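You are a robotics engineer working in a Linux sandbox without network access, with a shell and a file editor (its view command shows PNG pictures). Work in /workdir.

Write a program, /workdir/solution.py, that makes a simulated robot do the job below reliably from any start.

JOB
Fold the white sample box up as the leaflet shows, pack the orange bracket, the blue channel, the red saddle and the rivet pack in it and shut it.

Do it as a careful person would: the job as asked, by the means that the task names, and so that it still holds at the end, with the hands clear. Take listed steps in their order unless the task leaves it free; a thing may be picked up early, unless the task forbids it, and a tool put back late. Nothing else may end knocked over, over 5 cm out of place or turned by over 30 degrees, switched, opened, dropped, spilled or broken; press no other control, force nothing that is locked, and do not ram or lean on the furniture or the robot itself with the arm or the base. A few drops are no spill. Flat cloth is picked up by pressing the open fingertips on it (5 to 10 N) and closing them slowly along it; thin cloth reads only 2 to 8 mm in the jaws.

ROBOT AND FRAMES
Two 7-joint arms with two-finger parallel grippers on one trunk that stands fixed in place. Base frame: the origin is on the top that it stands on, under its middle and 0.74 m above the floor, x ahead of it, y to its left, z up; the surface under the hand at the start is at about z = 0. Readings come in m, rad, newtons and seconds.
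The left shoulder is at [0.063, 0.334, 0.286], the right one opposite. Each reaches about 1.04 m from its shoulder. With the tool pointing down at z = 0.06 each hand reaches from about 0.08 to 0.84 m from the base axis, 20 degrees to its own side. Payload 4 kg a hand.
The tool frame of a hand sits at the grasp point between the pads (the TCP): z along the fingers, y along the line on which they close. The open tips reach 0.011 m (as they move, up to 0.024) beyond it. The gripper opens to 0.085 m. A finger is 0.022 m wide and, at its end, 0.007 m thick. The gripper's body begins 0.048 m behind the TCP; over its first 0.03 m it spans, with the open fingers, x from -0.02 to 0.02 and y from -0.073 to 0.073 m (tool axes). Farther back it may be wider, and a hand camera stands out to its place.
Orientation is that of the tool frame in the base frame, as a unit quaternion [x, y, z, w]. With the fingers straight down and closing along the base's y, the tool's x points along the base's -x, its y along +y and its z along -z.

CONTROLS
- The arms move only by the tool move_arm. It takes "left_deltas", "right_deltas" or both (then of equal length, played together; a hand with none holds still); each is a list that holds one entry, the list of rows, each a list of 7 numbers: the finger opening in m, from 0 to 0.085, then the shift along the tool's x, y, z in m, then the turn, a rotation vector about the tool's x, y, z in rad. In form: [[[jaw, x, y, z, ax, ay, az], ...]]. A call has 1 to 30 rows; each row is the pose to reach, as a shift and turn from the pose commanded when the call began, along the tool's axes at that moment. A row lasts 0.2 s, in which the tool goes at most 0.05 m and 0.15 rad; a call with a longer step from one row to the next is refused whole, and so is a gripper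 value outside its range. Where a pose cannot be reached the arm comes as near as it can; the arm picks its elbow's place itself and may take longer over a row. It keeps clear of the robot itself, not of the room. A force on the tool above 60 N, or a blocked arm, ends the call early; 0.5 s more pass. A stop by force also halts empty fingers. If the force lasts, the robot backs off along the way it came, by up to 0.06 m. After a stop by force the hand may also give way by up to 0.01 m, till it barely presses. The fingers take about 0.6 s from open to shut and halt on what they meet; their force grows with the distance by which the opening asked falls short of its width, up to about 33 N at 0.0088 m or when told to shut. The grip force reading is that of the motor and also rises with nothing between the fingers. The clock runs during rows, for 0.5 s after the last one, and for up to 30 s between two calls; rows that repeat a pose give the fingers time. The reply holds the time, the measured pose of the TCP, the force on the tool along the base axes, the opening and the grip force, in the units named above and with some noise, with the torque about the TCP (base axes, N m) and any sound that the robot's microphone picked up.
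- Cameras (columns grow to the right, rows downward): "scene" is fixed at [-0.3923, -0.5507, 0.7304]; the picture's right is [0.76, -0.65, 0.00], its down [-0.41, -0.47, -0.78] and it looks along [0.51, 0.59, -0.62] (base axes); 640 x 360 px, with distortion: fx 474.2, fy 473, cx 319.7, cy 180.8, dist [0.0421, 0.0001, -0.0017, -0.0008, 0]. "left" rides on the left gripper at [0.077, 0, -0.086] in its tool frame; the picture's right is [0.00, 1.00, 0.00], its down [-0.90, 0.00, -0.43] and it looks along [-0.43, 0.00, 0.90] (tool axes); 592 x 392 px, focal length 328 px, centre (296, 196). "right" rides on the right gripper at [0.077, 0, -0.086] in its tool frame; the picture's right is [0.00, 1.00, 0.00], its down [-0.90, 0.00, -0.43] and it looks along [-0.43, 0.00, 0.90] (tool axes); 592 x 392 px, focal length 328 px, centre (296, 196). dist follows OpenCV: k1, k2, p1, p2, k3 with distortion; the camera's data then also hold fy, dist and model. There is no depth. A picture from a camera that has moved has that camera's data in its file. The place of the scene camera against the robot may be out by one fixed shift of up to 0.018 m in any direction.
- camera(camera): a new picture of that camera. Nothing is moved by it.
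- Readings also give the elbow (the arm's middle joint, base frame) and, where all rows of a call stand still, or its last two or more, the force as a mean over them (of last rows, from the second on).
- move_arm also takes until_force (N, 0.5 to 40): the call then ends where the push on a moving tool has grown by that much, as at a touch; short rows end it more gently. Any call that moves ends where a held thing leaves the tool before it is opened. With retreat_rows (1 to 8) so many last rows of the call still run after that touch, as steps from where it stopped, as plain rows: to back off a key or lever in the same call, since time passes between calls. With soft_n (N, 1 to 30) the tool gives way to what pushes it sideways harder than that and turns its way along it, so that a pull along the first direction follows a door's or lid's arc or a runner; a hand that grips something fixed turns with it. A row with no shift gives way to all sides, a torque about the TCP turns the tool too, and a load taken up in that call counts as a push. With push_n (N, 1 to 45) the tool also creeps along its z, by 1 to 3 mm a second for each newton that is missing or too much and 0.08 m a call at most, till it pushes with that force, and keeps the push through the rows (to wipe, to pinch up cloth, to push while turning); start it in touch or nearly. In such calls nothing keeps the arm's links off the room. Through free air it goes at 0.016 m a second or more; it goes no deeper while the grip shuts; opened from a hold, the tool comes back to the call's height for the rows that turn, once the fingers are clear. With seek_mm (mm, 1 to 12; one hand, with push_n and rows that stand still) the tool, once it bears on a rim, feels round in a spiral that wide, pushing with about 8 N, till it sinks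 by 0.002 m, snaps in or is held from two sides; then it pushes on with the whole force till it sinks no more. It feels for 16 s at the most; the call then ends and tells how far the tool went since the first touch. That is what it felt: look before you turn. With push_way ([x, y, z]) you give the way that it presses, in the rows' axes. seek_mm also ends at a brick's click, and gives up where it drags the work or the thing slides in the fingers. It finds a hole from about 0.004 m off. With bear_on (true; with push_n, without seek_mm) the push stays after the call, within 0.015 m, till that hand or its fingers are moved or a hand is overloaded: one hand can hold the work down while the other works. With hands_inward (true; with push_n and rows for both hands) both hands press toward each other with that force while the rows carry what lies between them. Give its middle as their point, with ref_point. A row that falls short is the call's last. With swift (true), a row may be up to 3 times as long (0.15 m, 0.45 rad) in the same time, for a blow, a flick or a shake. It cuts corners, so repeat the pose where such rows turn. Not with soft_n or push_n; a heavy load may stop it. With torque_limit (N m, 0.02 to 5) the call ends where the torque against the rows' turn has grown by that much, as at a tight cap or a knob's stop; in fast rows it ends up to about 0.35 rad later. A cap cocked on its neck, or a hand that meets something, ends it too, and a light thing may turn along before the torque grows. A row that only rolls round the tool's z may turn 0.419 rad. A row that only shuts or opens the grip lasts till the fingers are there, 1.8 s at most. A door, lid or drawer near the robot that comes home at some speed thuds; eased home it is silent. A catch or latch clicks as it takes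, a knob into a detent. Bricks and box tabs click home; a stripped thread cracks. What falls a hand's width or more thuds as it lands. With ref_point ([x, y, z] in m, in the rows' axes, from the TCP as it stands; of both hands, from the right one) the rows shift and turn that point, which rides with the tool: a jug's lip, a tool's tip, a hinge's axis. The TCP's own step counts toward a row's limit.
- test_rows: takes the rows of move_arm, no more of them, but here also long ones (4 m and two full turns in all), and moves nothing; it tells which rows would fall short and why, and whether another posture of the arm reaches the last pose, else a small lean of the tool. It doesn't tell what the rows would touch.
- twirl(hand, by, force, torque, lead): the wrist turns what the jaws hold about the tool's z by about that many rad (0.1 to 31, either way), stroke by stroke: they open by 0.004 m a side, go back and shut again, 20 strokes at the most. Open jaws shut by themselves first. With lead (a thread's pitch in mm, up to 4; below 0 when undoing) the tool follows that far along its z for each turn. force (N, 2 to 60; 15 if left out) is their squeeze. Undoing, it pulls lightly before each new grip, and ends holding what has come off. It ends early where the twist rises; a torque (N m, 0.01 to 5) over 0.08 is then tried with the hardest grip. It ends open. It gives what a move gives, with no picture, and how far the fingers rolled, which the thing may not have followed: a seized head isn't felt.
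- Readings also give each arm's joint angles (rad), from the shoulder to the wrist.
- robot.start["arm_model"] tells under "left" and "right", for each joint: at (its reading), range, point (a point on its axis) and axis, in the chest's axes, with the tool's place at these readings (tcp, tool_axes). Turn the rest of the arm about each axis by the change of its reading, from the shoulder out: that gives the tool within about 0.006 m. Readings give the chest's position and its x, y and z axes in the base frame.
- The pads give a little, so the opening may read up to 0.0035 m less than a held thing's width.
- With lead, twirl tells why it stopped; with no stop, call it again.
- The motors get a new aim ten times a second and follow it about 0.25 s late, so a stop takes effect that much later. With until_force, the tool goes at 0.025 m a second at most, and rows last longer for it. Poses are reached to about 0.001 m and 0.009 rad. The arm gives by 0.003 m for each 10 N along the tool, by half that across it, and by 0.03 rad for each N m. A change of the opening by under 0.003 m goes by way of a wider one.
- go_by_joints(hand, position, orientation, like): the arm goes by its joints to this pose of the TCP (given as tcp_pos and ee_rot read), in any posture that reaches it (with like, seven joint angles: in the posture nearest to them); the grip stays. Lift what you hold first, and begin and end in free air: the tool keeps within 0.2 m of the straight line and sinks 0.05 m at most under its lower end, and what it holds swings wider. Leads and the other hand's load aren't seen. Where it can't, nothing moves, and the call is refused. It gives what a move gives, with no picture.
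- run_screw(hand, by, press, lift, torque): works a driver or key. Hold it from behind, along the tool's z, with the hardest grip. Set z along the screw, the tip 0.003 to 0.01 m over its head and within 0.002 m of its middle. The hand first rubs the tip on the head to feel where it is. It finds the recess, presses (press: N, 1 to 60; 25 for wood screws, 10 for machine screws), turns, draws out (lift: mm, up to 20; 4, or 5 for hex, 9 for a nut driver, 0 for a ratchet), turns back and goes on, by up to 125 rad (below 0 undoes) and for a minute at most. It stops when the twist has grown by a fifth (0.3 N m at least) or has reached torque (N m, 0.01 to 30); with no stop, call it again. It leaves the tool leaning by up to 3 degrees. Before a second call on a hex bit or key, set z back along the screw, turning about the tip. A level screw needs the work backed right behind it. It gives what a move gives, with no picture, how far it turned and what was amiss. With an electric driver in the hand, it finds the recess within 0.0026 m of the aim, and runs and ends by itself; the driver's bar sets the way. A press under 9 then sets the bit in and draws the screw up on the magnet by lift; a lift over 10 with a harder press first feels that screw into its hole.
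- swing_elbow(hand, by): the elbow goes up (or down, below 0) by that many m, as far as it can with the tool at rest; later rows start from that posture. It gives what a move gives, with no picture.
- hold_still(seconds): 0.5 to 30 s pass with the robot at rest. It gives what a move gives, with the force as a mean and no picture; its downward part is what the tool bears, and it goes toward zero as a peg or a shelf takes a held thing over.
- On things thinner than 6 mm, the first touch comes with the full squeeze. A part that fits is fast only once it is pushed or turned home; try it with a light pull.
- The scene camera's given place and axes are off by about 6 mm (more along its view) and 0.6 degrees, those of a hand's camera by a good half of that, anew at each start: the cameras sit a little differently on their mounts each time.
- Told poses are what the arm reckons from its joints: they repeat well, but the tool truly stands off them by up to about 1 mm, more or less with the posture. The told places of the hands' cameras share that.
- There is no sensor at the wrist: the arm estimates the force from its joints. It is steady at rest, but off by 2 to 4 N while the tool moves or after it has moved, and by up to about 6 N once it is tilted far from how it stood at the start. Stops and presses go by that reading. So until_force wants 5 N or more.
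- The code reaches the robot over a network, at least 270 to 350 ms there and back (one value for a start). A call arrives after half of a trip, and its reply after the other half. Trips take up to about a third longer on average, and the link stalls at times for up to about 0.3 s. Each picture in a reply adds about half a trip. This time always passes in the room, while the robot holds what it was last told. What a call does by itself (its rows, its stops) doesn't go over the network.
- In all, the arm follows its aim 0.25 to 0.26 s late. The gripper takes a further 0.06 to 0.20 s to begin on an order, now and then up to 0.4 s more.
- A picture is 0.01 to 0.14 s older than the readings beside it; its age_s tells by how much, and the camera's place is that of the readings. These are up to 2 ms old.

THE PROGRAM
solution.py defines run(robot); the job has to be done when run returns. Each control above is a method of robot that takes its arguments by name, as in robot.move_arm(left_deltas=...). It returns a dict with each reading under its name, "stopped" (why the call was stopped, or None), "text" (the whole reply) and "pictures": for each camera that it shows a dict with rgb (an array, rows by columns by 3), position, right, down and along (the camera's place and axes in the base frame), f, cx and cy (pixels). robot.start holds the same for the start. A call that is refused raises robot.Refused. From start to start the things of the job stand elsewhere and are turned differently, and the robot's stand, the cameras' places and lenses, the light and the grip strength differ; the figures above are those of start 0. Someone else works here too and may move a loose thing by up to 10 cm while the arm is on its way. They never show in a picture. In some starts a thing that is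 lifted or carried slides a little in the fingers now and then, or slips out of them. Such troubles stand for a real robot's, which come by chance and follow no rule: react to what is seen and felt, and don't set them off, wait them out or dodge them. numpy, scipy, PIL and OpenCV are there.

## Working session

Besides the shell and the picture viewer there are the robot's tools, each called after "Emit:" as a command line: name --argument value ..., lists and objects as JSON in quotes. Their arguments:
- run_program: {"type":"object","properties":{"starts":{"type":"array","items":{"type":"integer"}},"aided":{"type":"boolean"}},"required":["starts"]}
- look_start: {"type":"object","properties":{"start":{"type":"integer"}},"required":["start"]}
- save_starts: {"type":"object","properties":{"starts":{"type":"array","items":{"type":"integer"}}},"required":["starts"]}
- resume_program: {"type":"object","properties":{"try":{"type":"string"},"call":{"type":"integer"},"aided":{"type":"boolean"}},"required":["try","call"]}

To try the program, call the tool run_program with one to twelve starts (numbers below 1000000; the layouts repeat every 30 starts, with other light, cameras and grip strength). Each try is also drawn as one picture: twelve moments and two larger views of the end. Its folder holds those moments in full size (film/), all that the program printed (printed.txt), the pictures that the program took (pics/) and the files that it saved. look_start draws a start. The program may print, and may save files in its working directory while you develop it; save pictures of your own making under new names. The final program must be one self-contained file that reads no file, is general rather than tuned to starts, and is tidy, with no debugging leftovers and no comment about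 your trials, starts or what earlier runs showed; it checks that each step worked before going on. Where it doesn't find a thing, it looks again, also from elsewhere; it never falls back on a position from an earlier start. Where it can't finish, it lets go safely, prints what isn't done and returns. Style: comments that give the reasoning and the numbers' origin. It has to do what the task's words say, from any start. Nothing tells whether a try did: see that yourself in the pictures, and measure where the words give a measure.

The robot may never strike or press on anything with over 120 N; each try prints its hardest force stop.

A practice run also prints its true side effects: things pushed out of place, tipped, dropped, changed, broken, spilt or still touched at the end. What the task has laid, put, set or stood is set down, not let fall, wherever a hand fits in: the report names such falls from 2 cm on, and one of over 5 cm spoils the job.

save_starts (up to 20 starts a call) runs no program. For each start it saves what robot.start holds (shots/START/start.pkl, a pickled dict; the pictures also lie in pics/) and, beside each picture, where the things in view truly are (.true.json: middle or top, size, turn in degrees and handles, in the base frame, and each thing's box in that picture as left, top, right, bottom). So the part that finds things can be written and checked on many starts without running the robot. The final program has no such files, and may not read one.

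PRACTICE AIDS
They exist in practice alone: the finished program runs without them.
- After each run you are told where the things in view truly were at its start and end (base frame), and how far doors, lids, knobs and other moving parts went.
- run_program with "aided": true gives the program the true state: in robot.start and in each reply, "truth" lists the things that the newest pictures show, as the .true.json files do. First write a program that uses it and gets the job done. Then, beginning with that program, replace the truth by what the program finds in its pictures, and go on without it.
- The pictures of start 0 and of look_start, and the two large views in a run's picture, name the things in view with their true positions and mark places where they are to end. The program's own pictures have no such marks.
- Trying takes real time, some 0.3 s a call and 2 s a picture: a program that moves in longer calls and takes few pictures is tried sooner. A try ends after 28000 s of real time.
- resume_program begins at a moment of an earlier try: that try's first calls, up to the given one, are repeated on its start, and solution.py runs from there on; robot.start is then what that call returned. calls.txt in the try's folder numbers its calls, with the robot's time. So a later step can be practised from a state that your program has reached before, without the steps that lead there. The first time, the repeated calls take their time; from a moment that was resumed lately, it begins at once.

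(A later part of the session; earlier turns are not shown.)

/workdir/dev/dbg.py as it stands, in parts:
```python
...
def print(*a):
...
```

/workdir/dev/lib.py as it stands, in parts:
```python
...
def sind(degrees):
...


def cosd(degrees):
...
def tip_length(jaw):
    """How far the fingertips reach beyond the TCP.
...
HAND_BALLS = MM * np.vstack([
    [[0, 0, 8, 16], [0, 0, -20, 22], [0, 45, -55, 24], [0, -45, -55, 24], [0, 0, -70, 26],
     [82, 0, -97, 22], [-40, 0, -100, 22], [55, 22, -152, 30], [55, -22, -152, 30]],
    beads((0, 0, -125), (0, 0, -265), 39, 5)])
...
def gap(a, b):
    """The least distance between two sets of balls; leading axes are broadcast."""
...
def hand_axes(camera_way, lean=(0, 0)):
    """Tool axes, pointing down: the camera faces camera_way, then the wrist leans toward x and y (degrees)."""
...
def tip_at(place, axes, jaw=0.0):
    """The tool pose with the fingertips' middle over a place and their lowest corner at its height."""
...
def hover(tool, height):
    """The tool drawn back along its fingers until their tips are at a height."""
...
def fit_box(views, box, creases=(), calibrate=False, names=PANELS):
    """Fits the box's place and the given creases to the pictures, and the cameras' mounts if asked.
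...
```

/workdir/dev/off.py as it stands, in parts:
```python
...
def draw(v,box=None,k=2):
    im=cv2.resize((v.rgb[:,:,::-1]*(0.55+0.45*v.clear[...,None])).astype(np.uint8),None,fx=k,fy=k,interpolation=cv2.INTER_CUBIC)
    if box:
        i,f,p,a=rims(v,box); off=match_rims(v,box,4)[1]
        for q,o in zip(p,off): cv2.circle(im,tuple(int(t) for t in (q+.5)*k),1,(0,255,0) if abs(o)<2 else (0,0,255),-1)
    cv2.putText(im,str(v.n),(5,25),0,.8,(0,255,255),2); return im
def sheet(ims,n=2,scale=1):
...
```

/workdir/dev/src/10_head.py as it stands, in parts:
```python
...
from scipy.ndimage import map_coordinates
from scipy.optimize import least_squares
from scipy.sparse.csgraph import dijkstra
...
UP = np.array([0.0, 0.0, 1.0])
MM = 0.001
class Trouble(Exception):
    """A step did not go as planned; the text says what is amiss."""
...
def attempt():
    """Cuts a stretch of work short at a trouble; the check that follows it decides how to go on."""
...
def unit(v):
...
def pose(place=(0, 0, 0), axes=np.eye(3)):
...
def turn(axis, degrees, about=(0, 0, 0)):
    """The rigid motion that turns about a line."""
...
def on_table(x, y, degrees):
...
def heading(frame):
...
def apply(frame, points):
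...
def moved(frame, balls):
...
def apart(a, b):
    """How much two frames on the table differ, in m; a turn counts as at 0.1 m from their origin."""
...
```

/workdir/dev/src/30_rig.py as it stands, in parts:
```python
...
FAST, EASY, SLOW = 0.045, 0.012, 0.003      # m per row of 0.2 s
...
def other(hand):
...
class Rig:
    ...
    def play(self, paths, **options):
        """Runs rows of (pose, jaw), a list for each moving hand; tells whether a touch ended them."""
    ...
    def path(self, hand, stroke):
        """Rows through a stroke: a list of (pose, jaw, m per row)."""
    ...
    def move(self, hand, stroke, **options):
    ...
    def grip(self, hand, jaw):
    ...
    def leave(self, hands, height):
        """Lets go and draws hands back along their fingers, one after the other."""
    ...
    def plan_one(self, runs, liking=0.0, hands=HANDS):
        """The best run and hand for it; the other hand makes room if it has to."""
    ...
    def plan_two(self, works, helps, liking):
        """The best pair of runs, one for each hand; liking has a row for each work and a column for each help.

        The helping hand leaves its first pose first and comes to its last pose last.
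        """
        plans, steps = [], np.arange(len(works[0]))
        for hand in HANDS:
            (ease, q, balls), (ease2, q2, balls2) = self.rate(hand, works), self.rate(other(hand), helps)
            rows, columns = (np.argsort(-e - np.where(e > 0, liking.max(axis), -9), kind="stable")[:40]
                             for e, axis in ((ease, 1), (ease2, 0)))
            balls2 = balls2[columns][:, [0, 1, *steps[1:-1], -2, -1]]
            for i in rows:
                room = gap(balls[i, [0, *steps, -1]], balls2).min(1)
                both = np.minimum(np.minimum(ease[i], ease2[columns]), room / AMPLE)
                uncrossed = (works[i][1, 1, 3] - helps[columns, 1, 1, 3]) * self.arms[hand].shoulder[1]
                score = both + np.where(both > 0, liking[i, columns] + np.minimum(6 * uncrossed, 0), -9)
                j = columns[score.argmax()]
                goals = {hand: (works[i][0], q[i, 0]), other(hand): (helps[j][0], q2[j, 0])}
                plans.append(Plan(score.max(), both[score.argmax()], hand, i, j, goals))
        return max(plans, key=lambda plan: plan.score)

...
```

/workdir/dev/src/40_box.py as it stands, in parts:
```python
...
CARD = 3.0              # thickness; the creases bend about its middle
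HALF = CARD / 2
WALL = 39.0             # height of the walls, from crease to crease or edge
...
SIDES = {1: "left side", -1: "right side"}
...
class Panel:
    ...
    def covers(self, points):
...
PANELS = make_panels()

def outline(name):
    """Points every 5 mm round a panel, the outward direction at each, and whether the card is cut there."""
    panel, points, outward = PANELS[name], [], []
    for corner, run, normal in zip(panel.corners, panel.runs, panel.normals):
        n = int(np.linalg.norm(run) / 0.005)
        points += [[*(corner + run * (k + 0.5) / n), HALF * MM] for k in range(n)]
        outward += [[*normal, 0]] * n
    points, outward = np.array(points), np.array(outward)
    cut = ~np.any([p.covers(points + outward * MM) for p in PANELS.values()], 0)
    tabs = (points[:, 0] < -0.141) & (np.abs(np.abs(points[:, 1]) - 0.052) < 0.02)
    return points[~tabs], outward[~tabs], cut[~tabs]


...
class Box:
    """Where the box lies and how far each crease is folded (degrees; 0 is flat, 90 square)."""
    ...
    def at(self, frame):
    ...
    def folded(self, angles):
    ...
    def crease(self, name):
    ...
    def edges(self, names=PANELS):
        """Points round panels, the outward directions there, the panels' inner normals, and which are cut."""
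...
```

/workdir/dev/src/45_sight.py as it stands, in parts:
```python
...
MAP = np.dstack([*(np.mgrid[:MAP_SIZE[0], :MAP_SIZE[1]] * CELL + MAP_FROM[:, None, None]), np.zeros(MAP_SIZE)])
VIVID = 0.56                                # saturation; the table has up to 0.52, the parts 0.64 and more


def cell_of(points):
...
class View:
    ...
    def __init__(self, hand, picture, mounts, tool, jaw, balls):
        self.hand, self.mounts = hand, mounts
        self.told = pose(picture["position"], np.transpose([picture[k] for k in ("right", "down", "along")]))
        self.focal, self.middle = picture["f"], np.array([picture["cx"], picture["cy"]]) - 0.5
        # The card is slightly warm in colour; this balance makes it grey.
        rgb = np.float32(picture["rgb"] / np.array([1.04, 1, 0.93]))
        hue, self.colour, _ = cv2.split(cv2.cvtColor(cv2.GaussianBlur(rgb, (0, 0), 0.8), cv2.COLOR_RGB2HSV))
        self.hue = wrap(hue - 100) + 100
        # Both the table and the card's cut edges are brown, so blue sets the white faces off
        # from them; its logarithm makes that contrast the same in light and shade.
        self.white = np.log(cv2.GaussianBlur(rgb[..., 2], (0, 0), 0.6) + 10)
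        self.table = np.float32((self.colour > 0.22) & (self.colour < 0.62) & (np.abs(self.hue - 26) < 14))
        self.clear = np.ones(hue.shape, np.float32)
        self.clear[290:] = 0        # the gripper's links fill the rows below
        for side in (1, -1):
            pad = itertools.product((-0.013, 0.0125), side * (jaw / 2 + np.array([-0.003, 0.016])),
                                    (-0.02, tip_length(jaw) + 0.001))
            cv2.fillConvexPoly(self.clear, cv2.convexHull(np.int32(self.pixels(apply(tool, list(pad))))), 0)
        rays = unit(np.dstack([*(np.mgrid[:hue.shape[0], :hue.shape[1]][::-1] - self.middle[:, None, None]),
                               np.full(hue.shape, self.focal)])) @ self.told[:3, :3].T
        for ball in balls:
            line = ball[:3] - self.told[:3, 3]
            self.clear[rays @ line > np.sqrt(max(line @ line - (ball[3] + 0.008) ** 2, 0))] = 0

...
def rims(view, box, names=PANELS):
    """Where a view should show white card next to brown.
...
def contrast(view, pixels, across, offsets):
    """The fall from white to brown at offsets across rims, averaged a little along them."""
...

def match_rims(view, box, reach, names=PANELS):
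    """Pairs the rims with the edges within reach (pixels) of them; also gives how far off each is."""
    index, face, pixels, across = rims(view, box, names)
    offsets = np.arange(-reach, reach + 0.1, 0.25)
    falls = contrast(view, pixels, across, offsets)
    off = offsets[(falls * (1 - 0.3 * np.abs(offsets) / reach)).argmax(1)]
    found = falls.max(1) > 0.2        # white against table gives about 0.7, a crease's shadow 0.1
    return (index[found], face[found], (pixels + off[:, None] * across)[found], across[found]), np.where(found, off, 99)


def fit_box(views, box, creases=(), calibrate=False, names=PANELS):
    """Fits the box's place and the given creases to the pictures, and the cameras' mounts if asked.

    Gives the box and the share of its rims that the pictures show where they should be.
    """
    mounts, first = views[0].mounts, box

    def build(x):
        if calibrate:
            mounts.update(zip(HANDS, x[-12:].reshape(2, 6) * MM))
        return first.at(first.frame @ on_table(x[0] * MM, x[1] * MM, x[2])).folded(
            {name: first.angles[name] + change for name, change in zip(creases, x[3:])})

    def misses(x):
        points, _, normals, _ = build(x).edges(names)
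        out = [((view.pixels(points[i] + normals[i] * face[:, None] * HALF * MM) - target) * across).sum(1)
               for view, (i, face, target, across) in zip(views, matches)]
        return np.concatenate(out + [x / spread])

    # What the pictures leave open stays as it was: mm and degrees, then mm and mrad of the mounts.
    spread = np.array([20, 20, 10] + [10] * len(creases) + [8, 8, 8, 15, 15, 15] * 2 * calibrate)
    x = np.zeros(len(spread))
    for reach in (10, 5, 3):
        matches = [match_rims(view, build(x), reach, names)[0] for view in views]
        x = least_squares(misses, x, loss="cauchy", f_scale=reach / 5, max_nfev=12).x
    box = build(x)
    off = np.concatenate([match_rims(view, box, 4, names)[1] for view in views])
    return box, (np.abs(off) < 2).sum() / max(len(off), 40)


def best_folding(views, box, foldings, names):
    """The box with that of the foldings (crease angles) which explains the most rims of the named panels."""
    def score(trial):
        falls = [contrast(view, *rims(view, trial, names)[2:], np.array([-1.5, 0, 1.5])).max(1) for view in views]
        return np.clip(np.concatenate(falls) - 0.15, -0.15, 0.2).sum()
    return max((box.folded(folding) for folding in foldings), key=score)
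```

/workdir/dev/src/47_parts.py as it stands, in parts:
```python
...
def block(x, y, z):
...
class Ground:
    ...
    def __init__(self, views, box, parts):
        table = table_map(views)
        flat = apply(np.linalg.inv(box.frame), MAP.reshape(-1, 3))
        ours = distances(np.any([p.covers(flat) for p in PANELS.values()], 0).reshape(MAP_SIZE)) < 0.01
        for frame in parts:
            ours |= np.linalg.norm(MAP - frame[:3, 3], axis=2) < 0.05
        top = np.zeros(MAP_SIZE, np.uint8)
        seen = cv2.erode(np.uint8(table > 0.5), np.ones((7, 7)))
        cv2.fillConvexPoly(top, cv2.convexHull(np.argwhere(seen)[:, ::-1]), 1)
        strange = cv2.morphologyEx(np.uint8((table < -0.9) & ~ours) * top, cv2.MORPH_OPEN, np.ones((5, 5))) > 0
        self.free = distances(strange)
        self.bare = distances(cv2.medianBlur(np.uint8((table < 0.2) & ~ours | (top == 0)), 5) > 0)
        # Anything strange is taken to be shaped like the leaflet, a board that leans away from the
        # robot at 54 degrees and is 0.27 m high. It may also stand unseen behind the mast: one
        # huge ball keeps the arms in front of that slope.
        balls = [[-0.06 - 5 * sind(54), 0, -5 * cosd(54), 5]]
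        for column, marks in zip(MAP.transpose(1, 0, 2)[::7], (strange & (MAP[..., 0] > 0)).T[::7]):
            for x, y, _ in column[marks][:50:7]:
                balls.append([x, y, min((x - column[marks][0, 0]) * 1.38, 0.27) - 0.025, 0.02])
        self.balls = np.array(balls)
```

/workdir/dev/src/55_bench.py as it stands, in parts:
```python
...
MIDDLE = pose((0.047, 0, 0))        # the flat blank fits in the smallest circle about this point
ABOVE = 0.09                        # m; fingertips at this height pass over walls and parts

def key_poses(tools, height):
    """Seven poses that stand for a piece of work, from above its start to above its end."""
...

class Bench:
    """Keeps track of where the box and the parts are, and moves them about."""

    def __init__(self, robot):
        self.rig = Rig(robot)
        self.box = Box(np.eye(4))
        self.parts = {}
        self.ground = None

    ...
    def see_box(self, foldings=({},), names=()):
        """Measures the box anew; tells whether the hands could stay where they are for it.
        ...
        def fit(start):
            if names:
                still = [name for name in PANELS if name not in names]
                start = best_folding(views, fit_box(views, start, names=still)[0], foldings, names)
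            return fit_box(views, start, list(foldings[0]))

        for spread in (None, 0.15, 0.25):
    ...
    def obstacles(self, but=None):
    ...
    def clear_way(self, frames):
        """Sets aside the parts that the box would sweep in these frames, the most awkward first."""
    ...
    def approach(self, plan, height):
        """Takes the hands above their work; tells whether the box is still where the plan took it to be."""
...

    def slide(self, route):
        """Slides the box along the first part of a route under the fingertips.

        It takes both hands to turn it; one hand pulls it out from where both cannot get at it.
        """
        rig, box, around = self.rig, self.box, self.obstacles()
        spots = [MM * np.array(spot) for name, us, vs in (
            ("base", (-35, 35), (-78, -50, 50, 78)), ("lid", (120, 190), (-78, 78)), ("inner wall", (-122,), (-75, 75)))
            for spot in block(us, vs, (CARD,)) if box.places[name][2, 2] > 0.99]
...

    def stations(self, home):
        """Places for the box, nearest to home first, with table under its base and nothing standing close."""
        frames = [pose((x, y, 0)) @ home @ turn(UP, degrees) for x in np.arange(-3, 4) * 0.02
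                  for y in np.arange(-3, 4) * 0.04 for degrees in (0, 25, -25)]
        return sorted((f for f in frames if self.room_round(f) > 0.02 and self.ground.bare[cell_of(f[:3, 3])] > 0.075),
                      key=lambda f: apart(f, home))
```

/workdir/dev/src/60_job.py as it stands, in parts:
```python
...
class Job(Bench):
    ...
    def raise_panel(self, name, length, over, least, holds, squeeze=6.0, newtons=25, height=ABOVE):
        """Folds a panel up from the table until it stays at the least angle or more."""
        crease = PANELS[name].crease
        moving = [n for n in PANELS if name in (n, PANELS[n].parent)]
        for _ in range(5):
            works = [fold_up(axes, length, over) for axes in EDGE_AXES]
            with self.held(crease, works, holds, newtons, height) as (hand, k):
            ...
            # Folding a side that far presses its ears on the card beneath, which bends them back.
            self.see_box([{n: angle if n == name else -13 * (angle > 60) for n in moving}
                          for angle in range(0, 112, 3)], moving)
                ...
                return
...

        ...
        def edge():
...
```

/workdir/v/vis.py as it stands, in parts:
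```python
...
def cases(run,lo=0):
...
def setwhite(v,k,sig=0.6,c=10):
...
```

View /workdir/v/a.png

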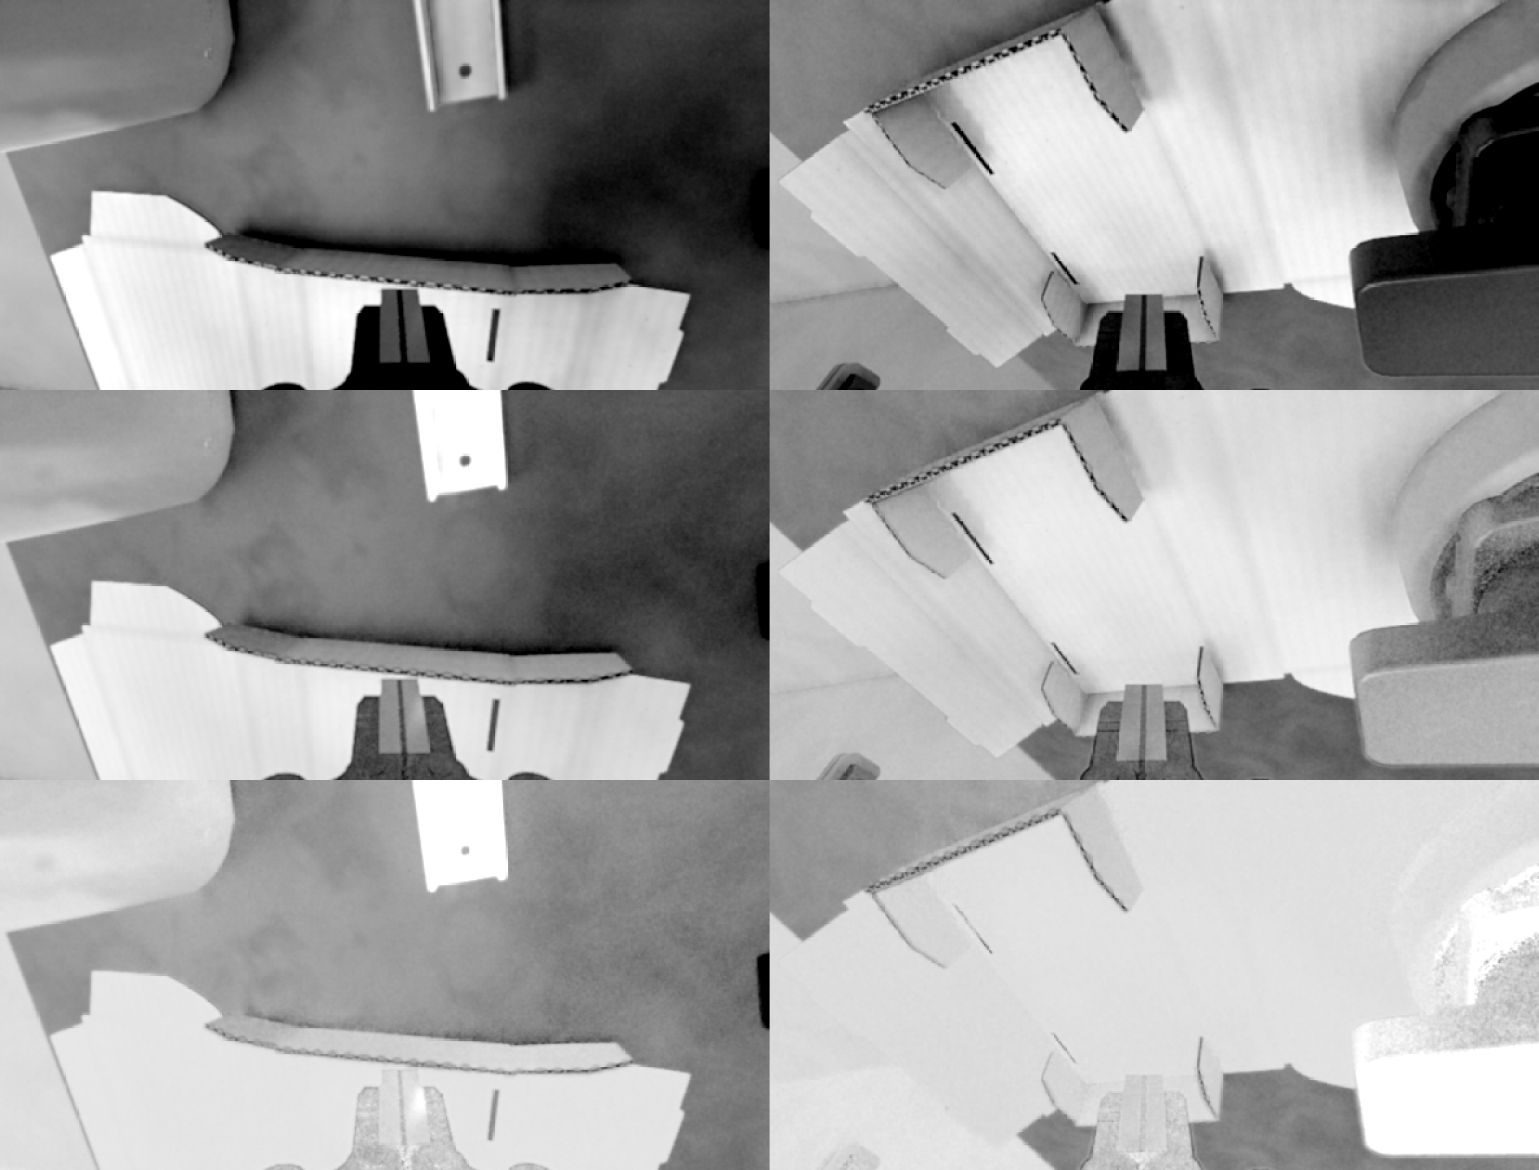

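```bash
cd /workdir && cat > v/x.py <<'E'
exec(open('/workdir/v/vis.py').read().split("if __name__")[0])
C=[c for r,lo,hi in (('060_start3',60,200),('060_start12',125,290)) for c in cases(r,lo) if c[0]<hi]
R=[]
for n,V,box in C:
    for v in V: setwhite(v,(.7,.7),c=3)
    b,s=fit_box(V,box); R.append((s,n,V,b))
print([(r[1],round(r[0],2)) for r in R])
R.sort(key=lambda r:r[0])
sheet([draw(v,r[3],3)[:900] for r in (R[0],R[3]) for v in r[2]],2,0.55)
E
python3 v/x.py
```

```text
[(65, np.float64(0.9)), (69, np.float64(0.76)), (79, np.float64(0.66)), (83, np.float64(0.82)), (92, np.float64(0.8)), (97, np.float64(0.76)), (106, np.float64(0.75)), (110, np.float64(0.8)), (119, np.float64(0.8)), (123, np.float64(0.79)), (132, np.float64(0.7)), (137, np.float64(0.88)), (147, np.float64(0.88)), (151, np.float64(0.89)), (161, np.float64(0.88)), (165, np.float64(0.88)), (175, np.float64(0.83)), (181, np.float64(0.86)), (189, np.float64(0.74)), (194, np.float64(0.78)), (129, np.float64(0.92)), (133, np.float64(0.81)), (143, np.float64(0.7)), (147, np.float64(0.86)), (156, np.float64(0.86)), (160, np.float64(0.75)), (169, np.float64(0.83)), (173, np.float64(0.83)), (181, np.float64(0.91)), (187, np.float64(0.82)), (195, np.float64(0.72)), (201, np.float64(0.87)), (210, np.float64(0.9)), (214, np.float64(0.81)), (223, np.float64(0.83)), (228, np.float64(0.83)), (237, np.float64(0.85)), (243, np.float64(0.92)), (253, np.float64(0.73)), (257, np.float64(0.91)), (265, np.float64(0.92)), (270, np.float64(0.91)), (278, np.float64(0.92)), (284, np.float64(0.81))]
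```

View /workdir/v/a.png

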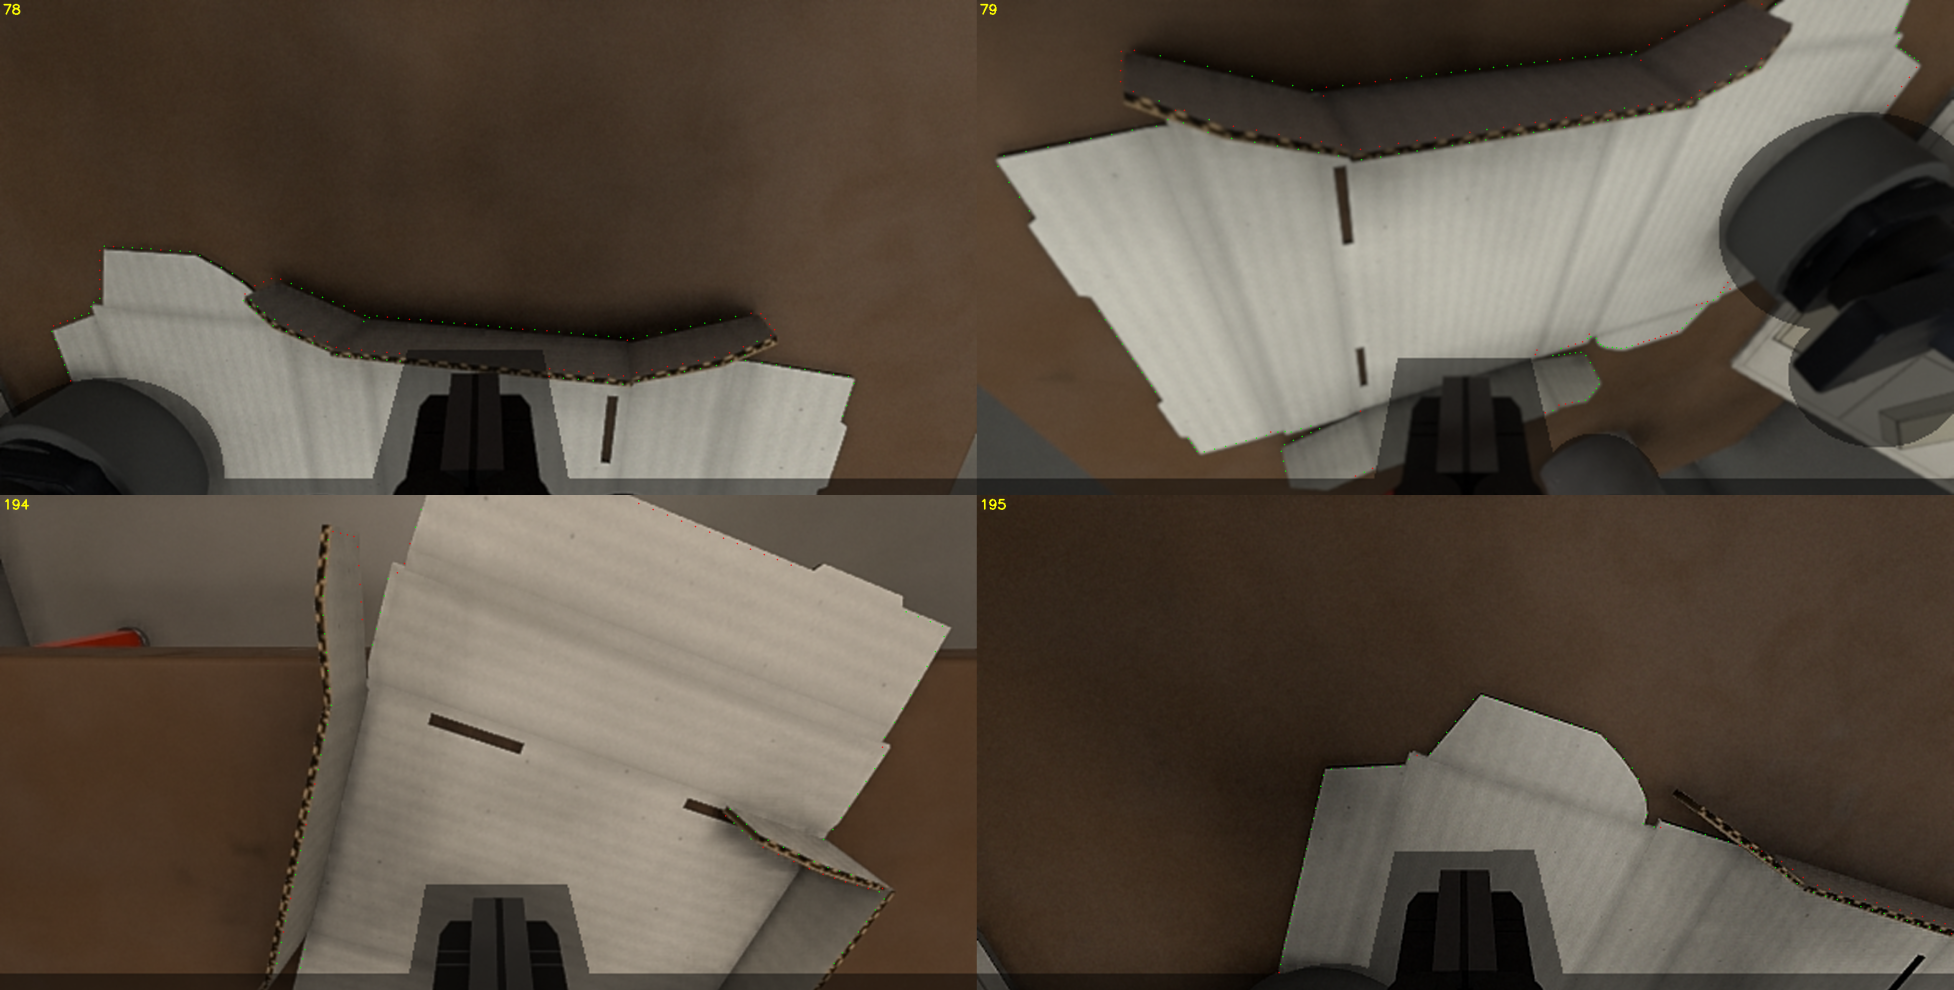

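```bash
cd /workdir && python3 - <<'E'
p='dev/src/45_sight.py'; s=open(p).read()
s=s.replace('''        # Both the table and the card's cut edges are brown, so blue sets the white faces off
        # from them; its logarithm makes that contrast the same in light and shade.
        self.white = np.log(cv2.GaussianBlur(rgb[..., 2], (0, 0), 0.6) + 10)
''','''        # Both the table and the card's cut edges are brown, so blue, and blue over red, set the
        # white faces off from them; the logarithm makes that contrast the same in light and shade.
        red, _, blue = cv2.split(cv2.GaussianBlur(rgb, (0, 0), 0.6))
        self.white = 0.7 * np.log((blue + 10) * (blue + 3) / (red + 3))
''')
a=s.index("def match_rims"); b=s.index("def fit_box")
s=s[:a]+'''def match_rims(view, box, reach, names):
    """Like rims, but with the pixels moved to the edges that the picture shows within reach of them."""
    index, face, pixels, across = rims(view, box, names)
    offsets = np.arange(-reach, reach + 0.1, 0.25)
    falls = contrast(view, pixels, across, offsets)
    off = offsets[(falls * (1 - 0.3 * np.abs(offsets) / reach)).argmax(1)]
    found = falls.max(1) > FAINT
    return index[found], face[found], (pixels + off[:, None] * across)[found], across[found]


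def rim_falls(views, box, names):
    """The contrast at each rim that the views should show."""
    return np.concatenate([contrast(view, *rims(view, box, names)[2:], np.linspace(-1.5, 1.5, 4)).max(1) for view in views])


'''+s[b:]
s=s.replace("match_rims(view, build(x), reach, names)[0]","match_rims(view, build(x), reach, names)")
s=s.replace('''    off = np.concatenate([match_rims(view, box, 4, names)[1] for view in views])
    return box, (np.abs(off) < 2).sum() / max(len(off), 40)
''','''    falls = rim_falls(views, box, names)
    return box, (falls > FAINT).sum() / max(len(falls), 40)
''')
a=s.index("    def score(trial)")
s=s[:a]+'''    return max((box.folded(folding) for folding in foldings),
               key=lambda trial: np.clip(rim_falls(views, trial, names) - FAINT, -FAINT, FAINT).sum())


'''
s=s.replace('''parts 0.64 and more
''','''parts 0.64 and more
FAINT = 0.17                                # contrast; white on brown gives about 0.7, a crease's shadow 0.1
''')
open(p,'w').write(s)

p='dev/off.py'; s=open(p).read()
s=s.replace("off=match_rims(v,box,4)[1]","off=9*(rim_falls([v],box,PANELS)<FAINT)")
open(p,'w').write(s)

p='dev/src/40_box.py'; s=open(p).read()
s=s.replace('''def outline(name):''','''def on_blank(points):
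    return np.any([panel.covers(points) for panel in PANELS.values()], 0)


def outline(name):''')
s=s.replace("cut = ~np.any([p.covers(points + outward * MM) for p in PANELS.values()], 0)","cut = ~on_blank(points + outward * MM)")
open(p,'w').write(s)
p='dev/src/47_parts.py'; s=open(p).read()
s=s.replace("np.any([p.covers(flat) for p in PANELS.values()], 0)","on_blank(flat)")
open(p,'w').write(s)

p='dev/src/30_rig.py'; s=open(p).read()
s=s.replace('kind="stable")[:40]','kind="stable")[:120]')
open(p,'w').write(s)
p='dev/src/10_head.py'; s=open(p).read()
s=s.replace("import least_squares","import least_squares, nnls")
open(p,'w').write(s)

p='dev/src/55_bench.py'; s=open(p).read()
s=s.replace('''class Bench:''','''def against(point, outward, axes):
    """The shut fingertips on the table, just touching a flat edge."""
    tool = tip_at(point * [1, 1, 0], axes)
    sole = apply(tool, block(np.linspace(-0.011, 0.011, 12), np.linspace(-0.0065, 0.0065, 7), [tip_length(0)]))
    return pose(-outward * ((sole[sole[:, 2] < CARD * MM] - point) @ outward).min()) @ tool


def push_miss(spots, motion):
    """By how much pushes at two spots (point, outward) fail to give the blank a motion, from 0 to 1.

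    A flat thing slides along the force on it and turns with that force's moment, taken at the
    mean radius of its area. The fingers' friction is not trusted fully.
    """
    def miss(friction):
        pushes = [(point - MIDDLE[:3, 3], side * friction * np.cross(UP, outward) - outward)
                  for point, outward in spots for side in (1, -1)]
        return nnls(np.transpose([force + np.cross(arm, force) * UP / RADIUS for arm, force in pushes]), motion)[1]
    return (miss(0.1) + 2 * miss(0.4)) / 3


class Bench:''')
s=s.replace('''ABOVE = 0.09 ''','''RADIUS = 0.11                       # m; the mean distance of its area from there
ABOVE = 0.09 ''')
a=s.index("    def slide"); b=s.index("    def stations")
s=s[:a]+'''    def plan_push(self, frames):
        """How to push the blank through frames: the plan, and for each hand the poses along its way."""
        step = np.linalg.inv(frames[0] @ MIDDLE) @ frames[-1] @ MIDDLE
        shift, spin = apply(turn(UP, -heading(step) / 2), step[:3, 3]), UP * np.radians(heading(step))
        points, outward, _, cut = self.box.at(np.eye(4)).edges()
        spots = [(point, out) for point, out in zip(points[cut][::4], outward[cut][::4])
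                 for ends in [point + 0.011 * np.outer((1, -1), np.cross(UP, out))]
                 if point[2] < 0.002 and unit(shift + np.cross(spin, point - MIDDLE[:3, 3])) @ out < -0.3
                 and on_blank(ends - 0.003 * out).all() and not on_blank(ends + 0.016 * out).any()]
        axes = [hand_axes(way, lean) for lean in ((0, 0), (14, 0), (8, 14), (8, -14), (26, 0)) for way in (0, 90, -90)]
        options, around = [], self.obstacles()
        for a, (k, (point, out)) in itertools.product(axes, enumerate(spots)):
            ways = [against(apply(f, point + off * out), f[:3, :3] @ out, a)
                    for f, off in [(frames[0], 0.007), *zip(frames, itertools.repeat(0))]]
            if min(gap(moved(tool, HAND_BALLS), around) for tool in ways[::2]) > 0.008:
                options.append((k, ways))
        index, runs = [k for k, _ in options], np.array([key_poses(ways, ABOVE) for _, ways in options])
        liking = -3 * np.array([[push_miss((a, b), unit(shift + RADIUS * spin)) for a in spots] for b in spots])
        liking = liking[np.ix_(index, index)]
        plan = max(self.rig.plan_two(runs, runs, liking), self.rig.plan_one(runs, liking.diagonal() - 1),
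                   key=lambda plan: plan.score)
        return plan, {hand: options[k][1] for hand, k in ((plan.hand, plan.work), (other(plan.hand), plan.help))
                      if k is not None}

    def push(self, route):
        """Pushes the flat blank by its edges along the first part of a route.

        Fingers pressed on it would not do: it slips under them as readily as on the table.
        """
        rig = self.rig
        for count in (8, 4):
            frames = [self.box.frame, *route[:count]]
            plan, ways = self.plan_push(frames)
            if plan.ease > 0.25 and plan.score > 0.1:
                break
        if self.approach(plan, ABOVE):
            ways = {hand: self.box.frame @ np.linalg.inv(frames[0]) @ way for hand, way in ways.items()}
            with attempt():
                rig.play({hand: rig.path(hand, [(hover(way[0], 0.005), 0, 2 * EASY), (way[0], 0, SLOW)])
                          for hand, way in ways.items()})
                rig.play({hand: [(pose(place, a[:3, :3]), 0) for a, b in zip(way, way[1:])
                                 for place in np.linspace(a[:3, 3], b[:3, 3], 4)[1:]] for hand, way in ways.items()})
            rig.play({hand: rig.path(hand, [(hover(rig.aim[hand], ABOVE), 0, 2 * EASY)]) for hand in ways})
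            self.box = self.box.at(frames[-1])
            self.see_box()

    def carry(self, route, sides):
        """Takes the box by one of its standing sides and leads it along the first part of a route."""
        rig, places, jaw = self.rig, self.box.at(np.eye(4)).places, 0.018
        grasps = [tip_at(apply(places[name] @ crease, MM * np.array([WALL, 0, HALF])) - 0.014 * UP,
                         crease[:3, :3] @ hand_axes(way, (0, lean)))
                  for lean in (0, 12, -12, 24, -24) for name in sides for crease in [PANELS[name].crease] for way in (90, -90)]
        for count in (20, 8, 3):
            frames = [self.box.frame, *route[:count]]
            runs = np.array([key_poses(frames @ grasp, 0.12) for grasp in grasps])
            plan = rig.plan_one(runs, np.linspace(0, -0.2, len(runs)))
            if plan.ease > 0.25:
                break
        if self.approach(plan, 0.12):
            hand, grasp = plan.hand, grasps[plan.work]
            with attempt():
                rig.grip(hand, jaw)
                rig.move(hand, [(self.box.frame @ grasp @ pose(-0.025 * UP), jaw, EASY), (self.box.frame @ grasp, jaw, 2 * SLOW)])
                rig.grip(hand, 0)
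                rig.move(hand, [(frame @ grasp, 0, EASY) for frame in frames[1:]])
            frame = rig.aim[hand] @ np.linalg.inv(grasp)
            self.box = self.box.at(on_table(*frame[:2, 3], heading(frame)))
            rig.grip(hand, jaw)
            rig.leave([hand], 0.12)
            self.see_box()

    def shift(self, goal):
        """Brings the box to another place on the table."""
        for _ in range(20):
            if apart(self.box.frame, goal) < 0.012:
                return
            route = self.route(goal)
            self.clear_way(route)
            if standing := [name for name in SIDES.values() if self.box.angles[name] > 70]:
                self.carry(route, standing)
            else:
                self.push(route)
        raise Trouble("the box does not follow the hands")

'''+s[b:]
s=s.replace('''            return fit_box(views, start, list(foldings[0]))
''','''            # The wall top is too narrow for its angle to show.
            return fit_box(views, start, [name for name in foldings[0] if name != "wall top"])
''')
open(p,'w').write(s)
p='dev/src/60_job.py'; s=open(p).read()
s=s.replace("-13 * (angle > 60)","-17 * (angle > 60)")
open(p,'w').write(s)
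E
cat > v/x.py <<'E'
exec(open('/workdir/v/vis.py').read().split("if __name__")[0])
C=[c for r,lo,hi in (('060_start3',60,200),('060_start12',125,290),('060_start15',185,210)) for c in cases(r,lo) if c[0]<hi]
rng=np.random.default_rng(0); good=[];bad=[]
for n,V,box in C:
    b,s=fit_box(V,box); good.append(s)
    for k in range(6):
        d=rng.normal(size=3)*[.015,.015,4]*rng.integers(0,2,3)
        c,s2=fit_box(V,b.at(b.frame@on_table(*d)))
        if apart(c.frame,b.frame)>.003: bad.append((round(float(s2),2),round(float(s),2),round(apart(c.frame,b.frame)*1000)))
print(np.sort(good).round(2)); print(sorted(bad)[::-1][:25],len(bad))
E
python3 v/x.py; cat v/plan4.py
```

```text
[0.81 0.84 0.84 0.85 0.86 0.87 0.87 0.87 0.88 0.88 0.88 0.89 0.89 0.9
 0.9  0.9  0.9  0.9  0.91 0.91 0.91 0.91 0.91 0.91 0.91 0.92 0.92 0.92
 0.92 0.92 0.93 0.93 0.94 0.94 0.94 0.94 0.94 0.94 0.95 0.95 0.95 0.96
 0.96 0.96 0.97 0.98 0.98]
[(0.5, 0.91, 10), (0.5, 0.91, 5), (0.46, 0.9, 16), (0.45, 0.94, 9), (0.45, 0.91, 10), (0.45, 0.87, 13), (0.41, 0.87, 18), (0.39, 0.92, 15), (0.39, 0.89, 15), (0.39, 0.84, 7), (0.37, 0.87, 11), (0.36, 0.91, 16), (0.36, 0.84, 20), (0.35, 0.95, 23), (0.35, 0.92, 16), (0.35, 0.92, 13), (0.35, 0.9, 23), (0.35, 0.9, 23), (0.35, 0.9, 16), (0.34, 0.94, 28), (0.34, 0.92, 16), (0.34, 0.87, 16), (0.32, 0.93, 28), (0.32, 0.91, 19), (0.29, 0.97, 14)] 76
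exec(open('/workdir/v/plan1.py').read().split("if __name__")[0])
for n in (15,0,2,4,6,8,9,12,13,22):
  for mv in ((0,0,0),(-.088,.046,-10)):
    B=bench(n); B.parts={}; out=[]; B.box=B.box.at(pose((mv[0],mv[1],0))@B.box.frame@turn(UP,mv[2])); B.obstacles=lambda:np.array([[9,9,9,0.]])
    B.rig.press=lambda *a:0; B.see_box=lambda:True; B.rig.play=lambda *a:0
    def ap(p,h):
        out.append(f"{'2' if p.help is not None else '1'}:{p.ease:.1f}/{p.score:.1f}")
        if p.ease<=0: raise Trouble('x')
        return True
    B.approach=ap; t=time.time(); S=B.stations(on_table(.21,0,180))[0]
    try: B.shift(S)
    except Trouble: out.append('FAIL')
    print(n,xyh(S),*out,f'{time.time()-t:.0f}s')
```

```bash
cd /workdir && sed -i 's/for n in (15,0,2,4,6,8,9,12,13,22)/for n in (15,0,2,4,9,12,13)/' v/plan4.py && python3 v/plan4.py
```

```text
15 [150.0, 0.0, 180.0] 1:1.0/-2.7 2:0.5/-2.0 2:0.3/-1.4 2:1.0/-0.3 2:0.9/0.9 14s
15 [150.0, 0.0, 180.0] 1:0.8/-3.2 1:1.0/-2.9 2:0.3/-1.3 2:0.7/-0.6 2:1.0/0.0 16s
0 [210.0, 0.0, 180.0] 2:0.2/0.2 2:0.2/0.1 2:0.8/-0.6 2:0.1/-1.1 2:1.0/0.7 2:1.0/1.0 14s
0 [210.0, 0.0, 180.0] 2:0.9/-1.2 2:0.3/0.2 2:0.9/-1.6 2:0.1/-0.3 2:1.0/0.6 2:1.0/0.9 14s
2 [210.0, 0.0, 180.0] 2:1.0/0.7 2:1.0/0.3 2:1.0/0.3 2:0.6/0.6 2:1.0/0.9 9s
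2 [210.0, 0.0, 180.0] 2:0.7/-0.8 2:1.0/-0.7 2:0.1/-0.1 2:1.0/0.3 2:0.3/0.3 2:1.0/0.7 13s
4 [210.0, 0.0, 180.0] 2:0.7/-0.2 2:0.6/0.3 5s
4 [210.0, 0.0, 180.0] 1:1.0/-2.8 2:0.8/-1.8 2:0.6/-1.0 2:0.5/0.1 2:0.2/-0.3 16s
9 [210.0, 0.0, 180.0] 2:1.0/0.8 2:1.0/1.0 3s
9 [210.0, 0.0, 180.0] 2:1.0/-1.5 2:0.9/-0.9 2:1.0/-0.4 2:1.0/-0.1 12s
12 [210.0, 0.0, 180.0] 2:1.0/0.7 2s
12 [210.0, 0.0, 180.0] 2:0.1/-0.9 2:0.0/-1.2 2:0.8/-0.5 2:0.5/0.4 11s
13 [210.0, 0.0, 180.0] 2:0.2/0.2 2:0.7/0.7 2:0.4/0.4 2:1.0/0.8 2:0.2/0.2 2:0.7/0.7 2:1.0/1.0 16s
13 [210.0, 0.0, 180.0] 2:0.4/-0.0 2:0.2/0.1 2:0.4/0.3 2:0.7/0.6 2:0.3/0.3 2:1.0/0.9 13s
```

```bash
cd /workdir && python3 - <<'E'
p='dev/src/55_bench.py'; s=open(p).read()
a=s.index("def against"); b=s.index("class Bench")
s=s[:a]+'''def push_spots():
    """Where a finger can move the flat blank: a point, and the outward directions of the edges there.

    A plain edge has one, a notch has two, and a spot on top of the card has none.
    """
    points, outward, _, cut = Box(np.eye(4)).edges()
    spots = [(point * [1, 1, 0], out[None]) for point, out in zip(points[cut][::4], outward[cut][::4])
             for ends in [point + 0.011 * np.outer((1, -1), np.cross(UP, out))]
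             if on_blank(ends - 0.003 * out).all() and not on_blank(ends + 0.016 * out).any()]
    for u, v, ways in ((102.9, 95.9, (0, 137)), (-105.7, 93.5, (95, 180)), (-120, 70, ()), (0, 70, ()), (150, 70, ())):
        spots += [(MM * np.array([u, v * s, 0]), np.reshape([(cosd(way), sind(way) * s, 0) for way in ways], (-1, 3)))
                  for s in (1, -1)]
    return spots


def against(frame, spot, axes, off):
    """The shut fingertips down at the table, a little off the edges of a spot."""
    point, outward = apply(frame, spot[0]), spot[1] @ frame[:3, :3].T
    tool = tip_at(point, axes)
    sole = apply(tool, block(np.linspace(-0.011, 0.011, 12), np.linspace(-0.0065, 0.0065, 7), [tip_length(0)]))
    return pose(np.linalg.pinv(outward) @ (off - ((sole[sole[:, 2] < CARD * MM] - point) @ outward.T).min(0))) @ tool


def push_miss(spots, motion):
    """By how much fingers at these spots fail to give the blank a motion, from 0 to 1.

    A flat thing slides along the force on it and turns with that force's moment, taken at the
    mean radius of its area. The friction at an edge is not trusted fully, and that on top of the
    card even less: it slips under a finger almost as readily as on the table.
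    """
    def miss(friction):
        pushes = [(point - MIDDLE[:3, 3], side * friction * np.cross(UP, out) - out) for point, outward in spots
                  for out in (outward if len(outward) else block((1, -1), (1, -1), [0])) for side in (1, -1)]
        return nnls(np.transpose([force + np.cross(arm, force) / RADIUS for arm, force in pushes]), motion)[1]
    return (miss(0.1) + 2 * miss(0.4)) / 3 + 0.2 * sum(not len(outward) for _, outward in spots)


'''+s[b:]
a=s.index("        points, outward, _, cut = self.box.at(np.eye(4)).edges()\n        spots"); b=s.index("        index, runs =")
s=s[:a]+'''        spots = [(point, outward) for point, outward in push_spots()
                 if min(outward @ unit(shift + np.cross(spin, point - MIDDLE[:3, 3])), default=-1) < -0.3]
        axes = [hand_axes(way, lean) for lean in ((0, 0), (14, 0), (8, 14), (8, -14), (26, 0)) for way in (0, 90, -90)]
        options, around = [], self.obstacles()
        for a, (k, spot) in itertools.product(axes, enumerate(spots)):
            ways = [against(frames[0], spot, a, 0.006)] + [against(frame, spot, a, MM) for frame in frames]
            if min(gap(moved(tool, HAND_BALLS), around) for tool in ways[::2]) > 0.008:
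                options.append((k, ways))
'''+s[b:]
s=s.replace('''        """Pushes the flat blank by its edges along the first part of a route.

        Fingers pressed on it would not do: it slips under them as readily as on the table.
        """
''','''        """Pushes the flat blank along the first part of a route."""
''').replace("liking.diagonal() - 1","liking.diagonal() - 0.5")
open(p,'w').write(s)
p='v/plan4.py'; s=open(p).read()
s=s.replace('{p.ease:.1f}/{p.score:.1f}','{p.ease:.1f}/{(p.ease-p.score)/3:.1f}')
open(p,'w').write(s)
E
python3 v/plan4.py
```

```text
15 [150.0, 0.0, 180.0] 2:1.0/0.2 2:1.0/0.2 2:1.0/0.0 6s
15 [150.0, 0.0, 180.0] 2:0.5/0.3 2:1.0/0.2 2:1.0/0.2 9s
0 [210.0, 0.0, 180.0] 2:1.0/0.2 2:1.0/0.2 2:1.0/0.0 2:1.0/0.0 8s
0 [210.0, 0.0, 180.0] 2:1.0/0.3 2:1.0/0.2 2:1.0/0.0 2:1.0/0.0 8s
2 [210.0, 0.0, 180.0] 2:1.0/0.0 2:1.0/0.0 2:0.6/0.0 2:1.0/0.0 8s
2 [210.0, 0.0, 180.0] 2:1.0/0.2 2:1.0/0.2 2:0.9/0.0 2:1.0/0.0 8s
4 [210.0, 0.0, 180.0] 2:1.0/0.2 2:1.0/0.0 4s
4 [210.0, 0.0, 180.0] 2:1.0/0.2 2:1.0/0.2 2:1.0/0.0 5s
9 [210.0, 0.0, 180.0] 2:1.0/0.0 2:1.0/0.0 3s
9 [210.0, 0.0, 180.0] 2:1.0/0.2 2:0.9/0.1 3s
12 [210.0, 0.0, 180.0] 2:1.0/0.0 2s
12 [210.0, 0.0, 180.0] 2:0.8/0.2 2:1.0/0.0 3s
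13 [210.0, 0.0, 180.0] 2:0.9/0.0 2:0.6/0.1 2:0.4/0.0 2:1.0/0.0 6s
13 [210.0, 0.0, 180.0] 2:1.0/0.2 2:1.0/0.2 2:0.9/0.0 2:1.0/0.0 6s
```

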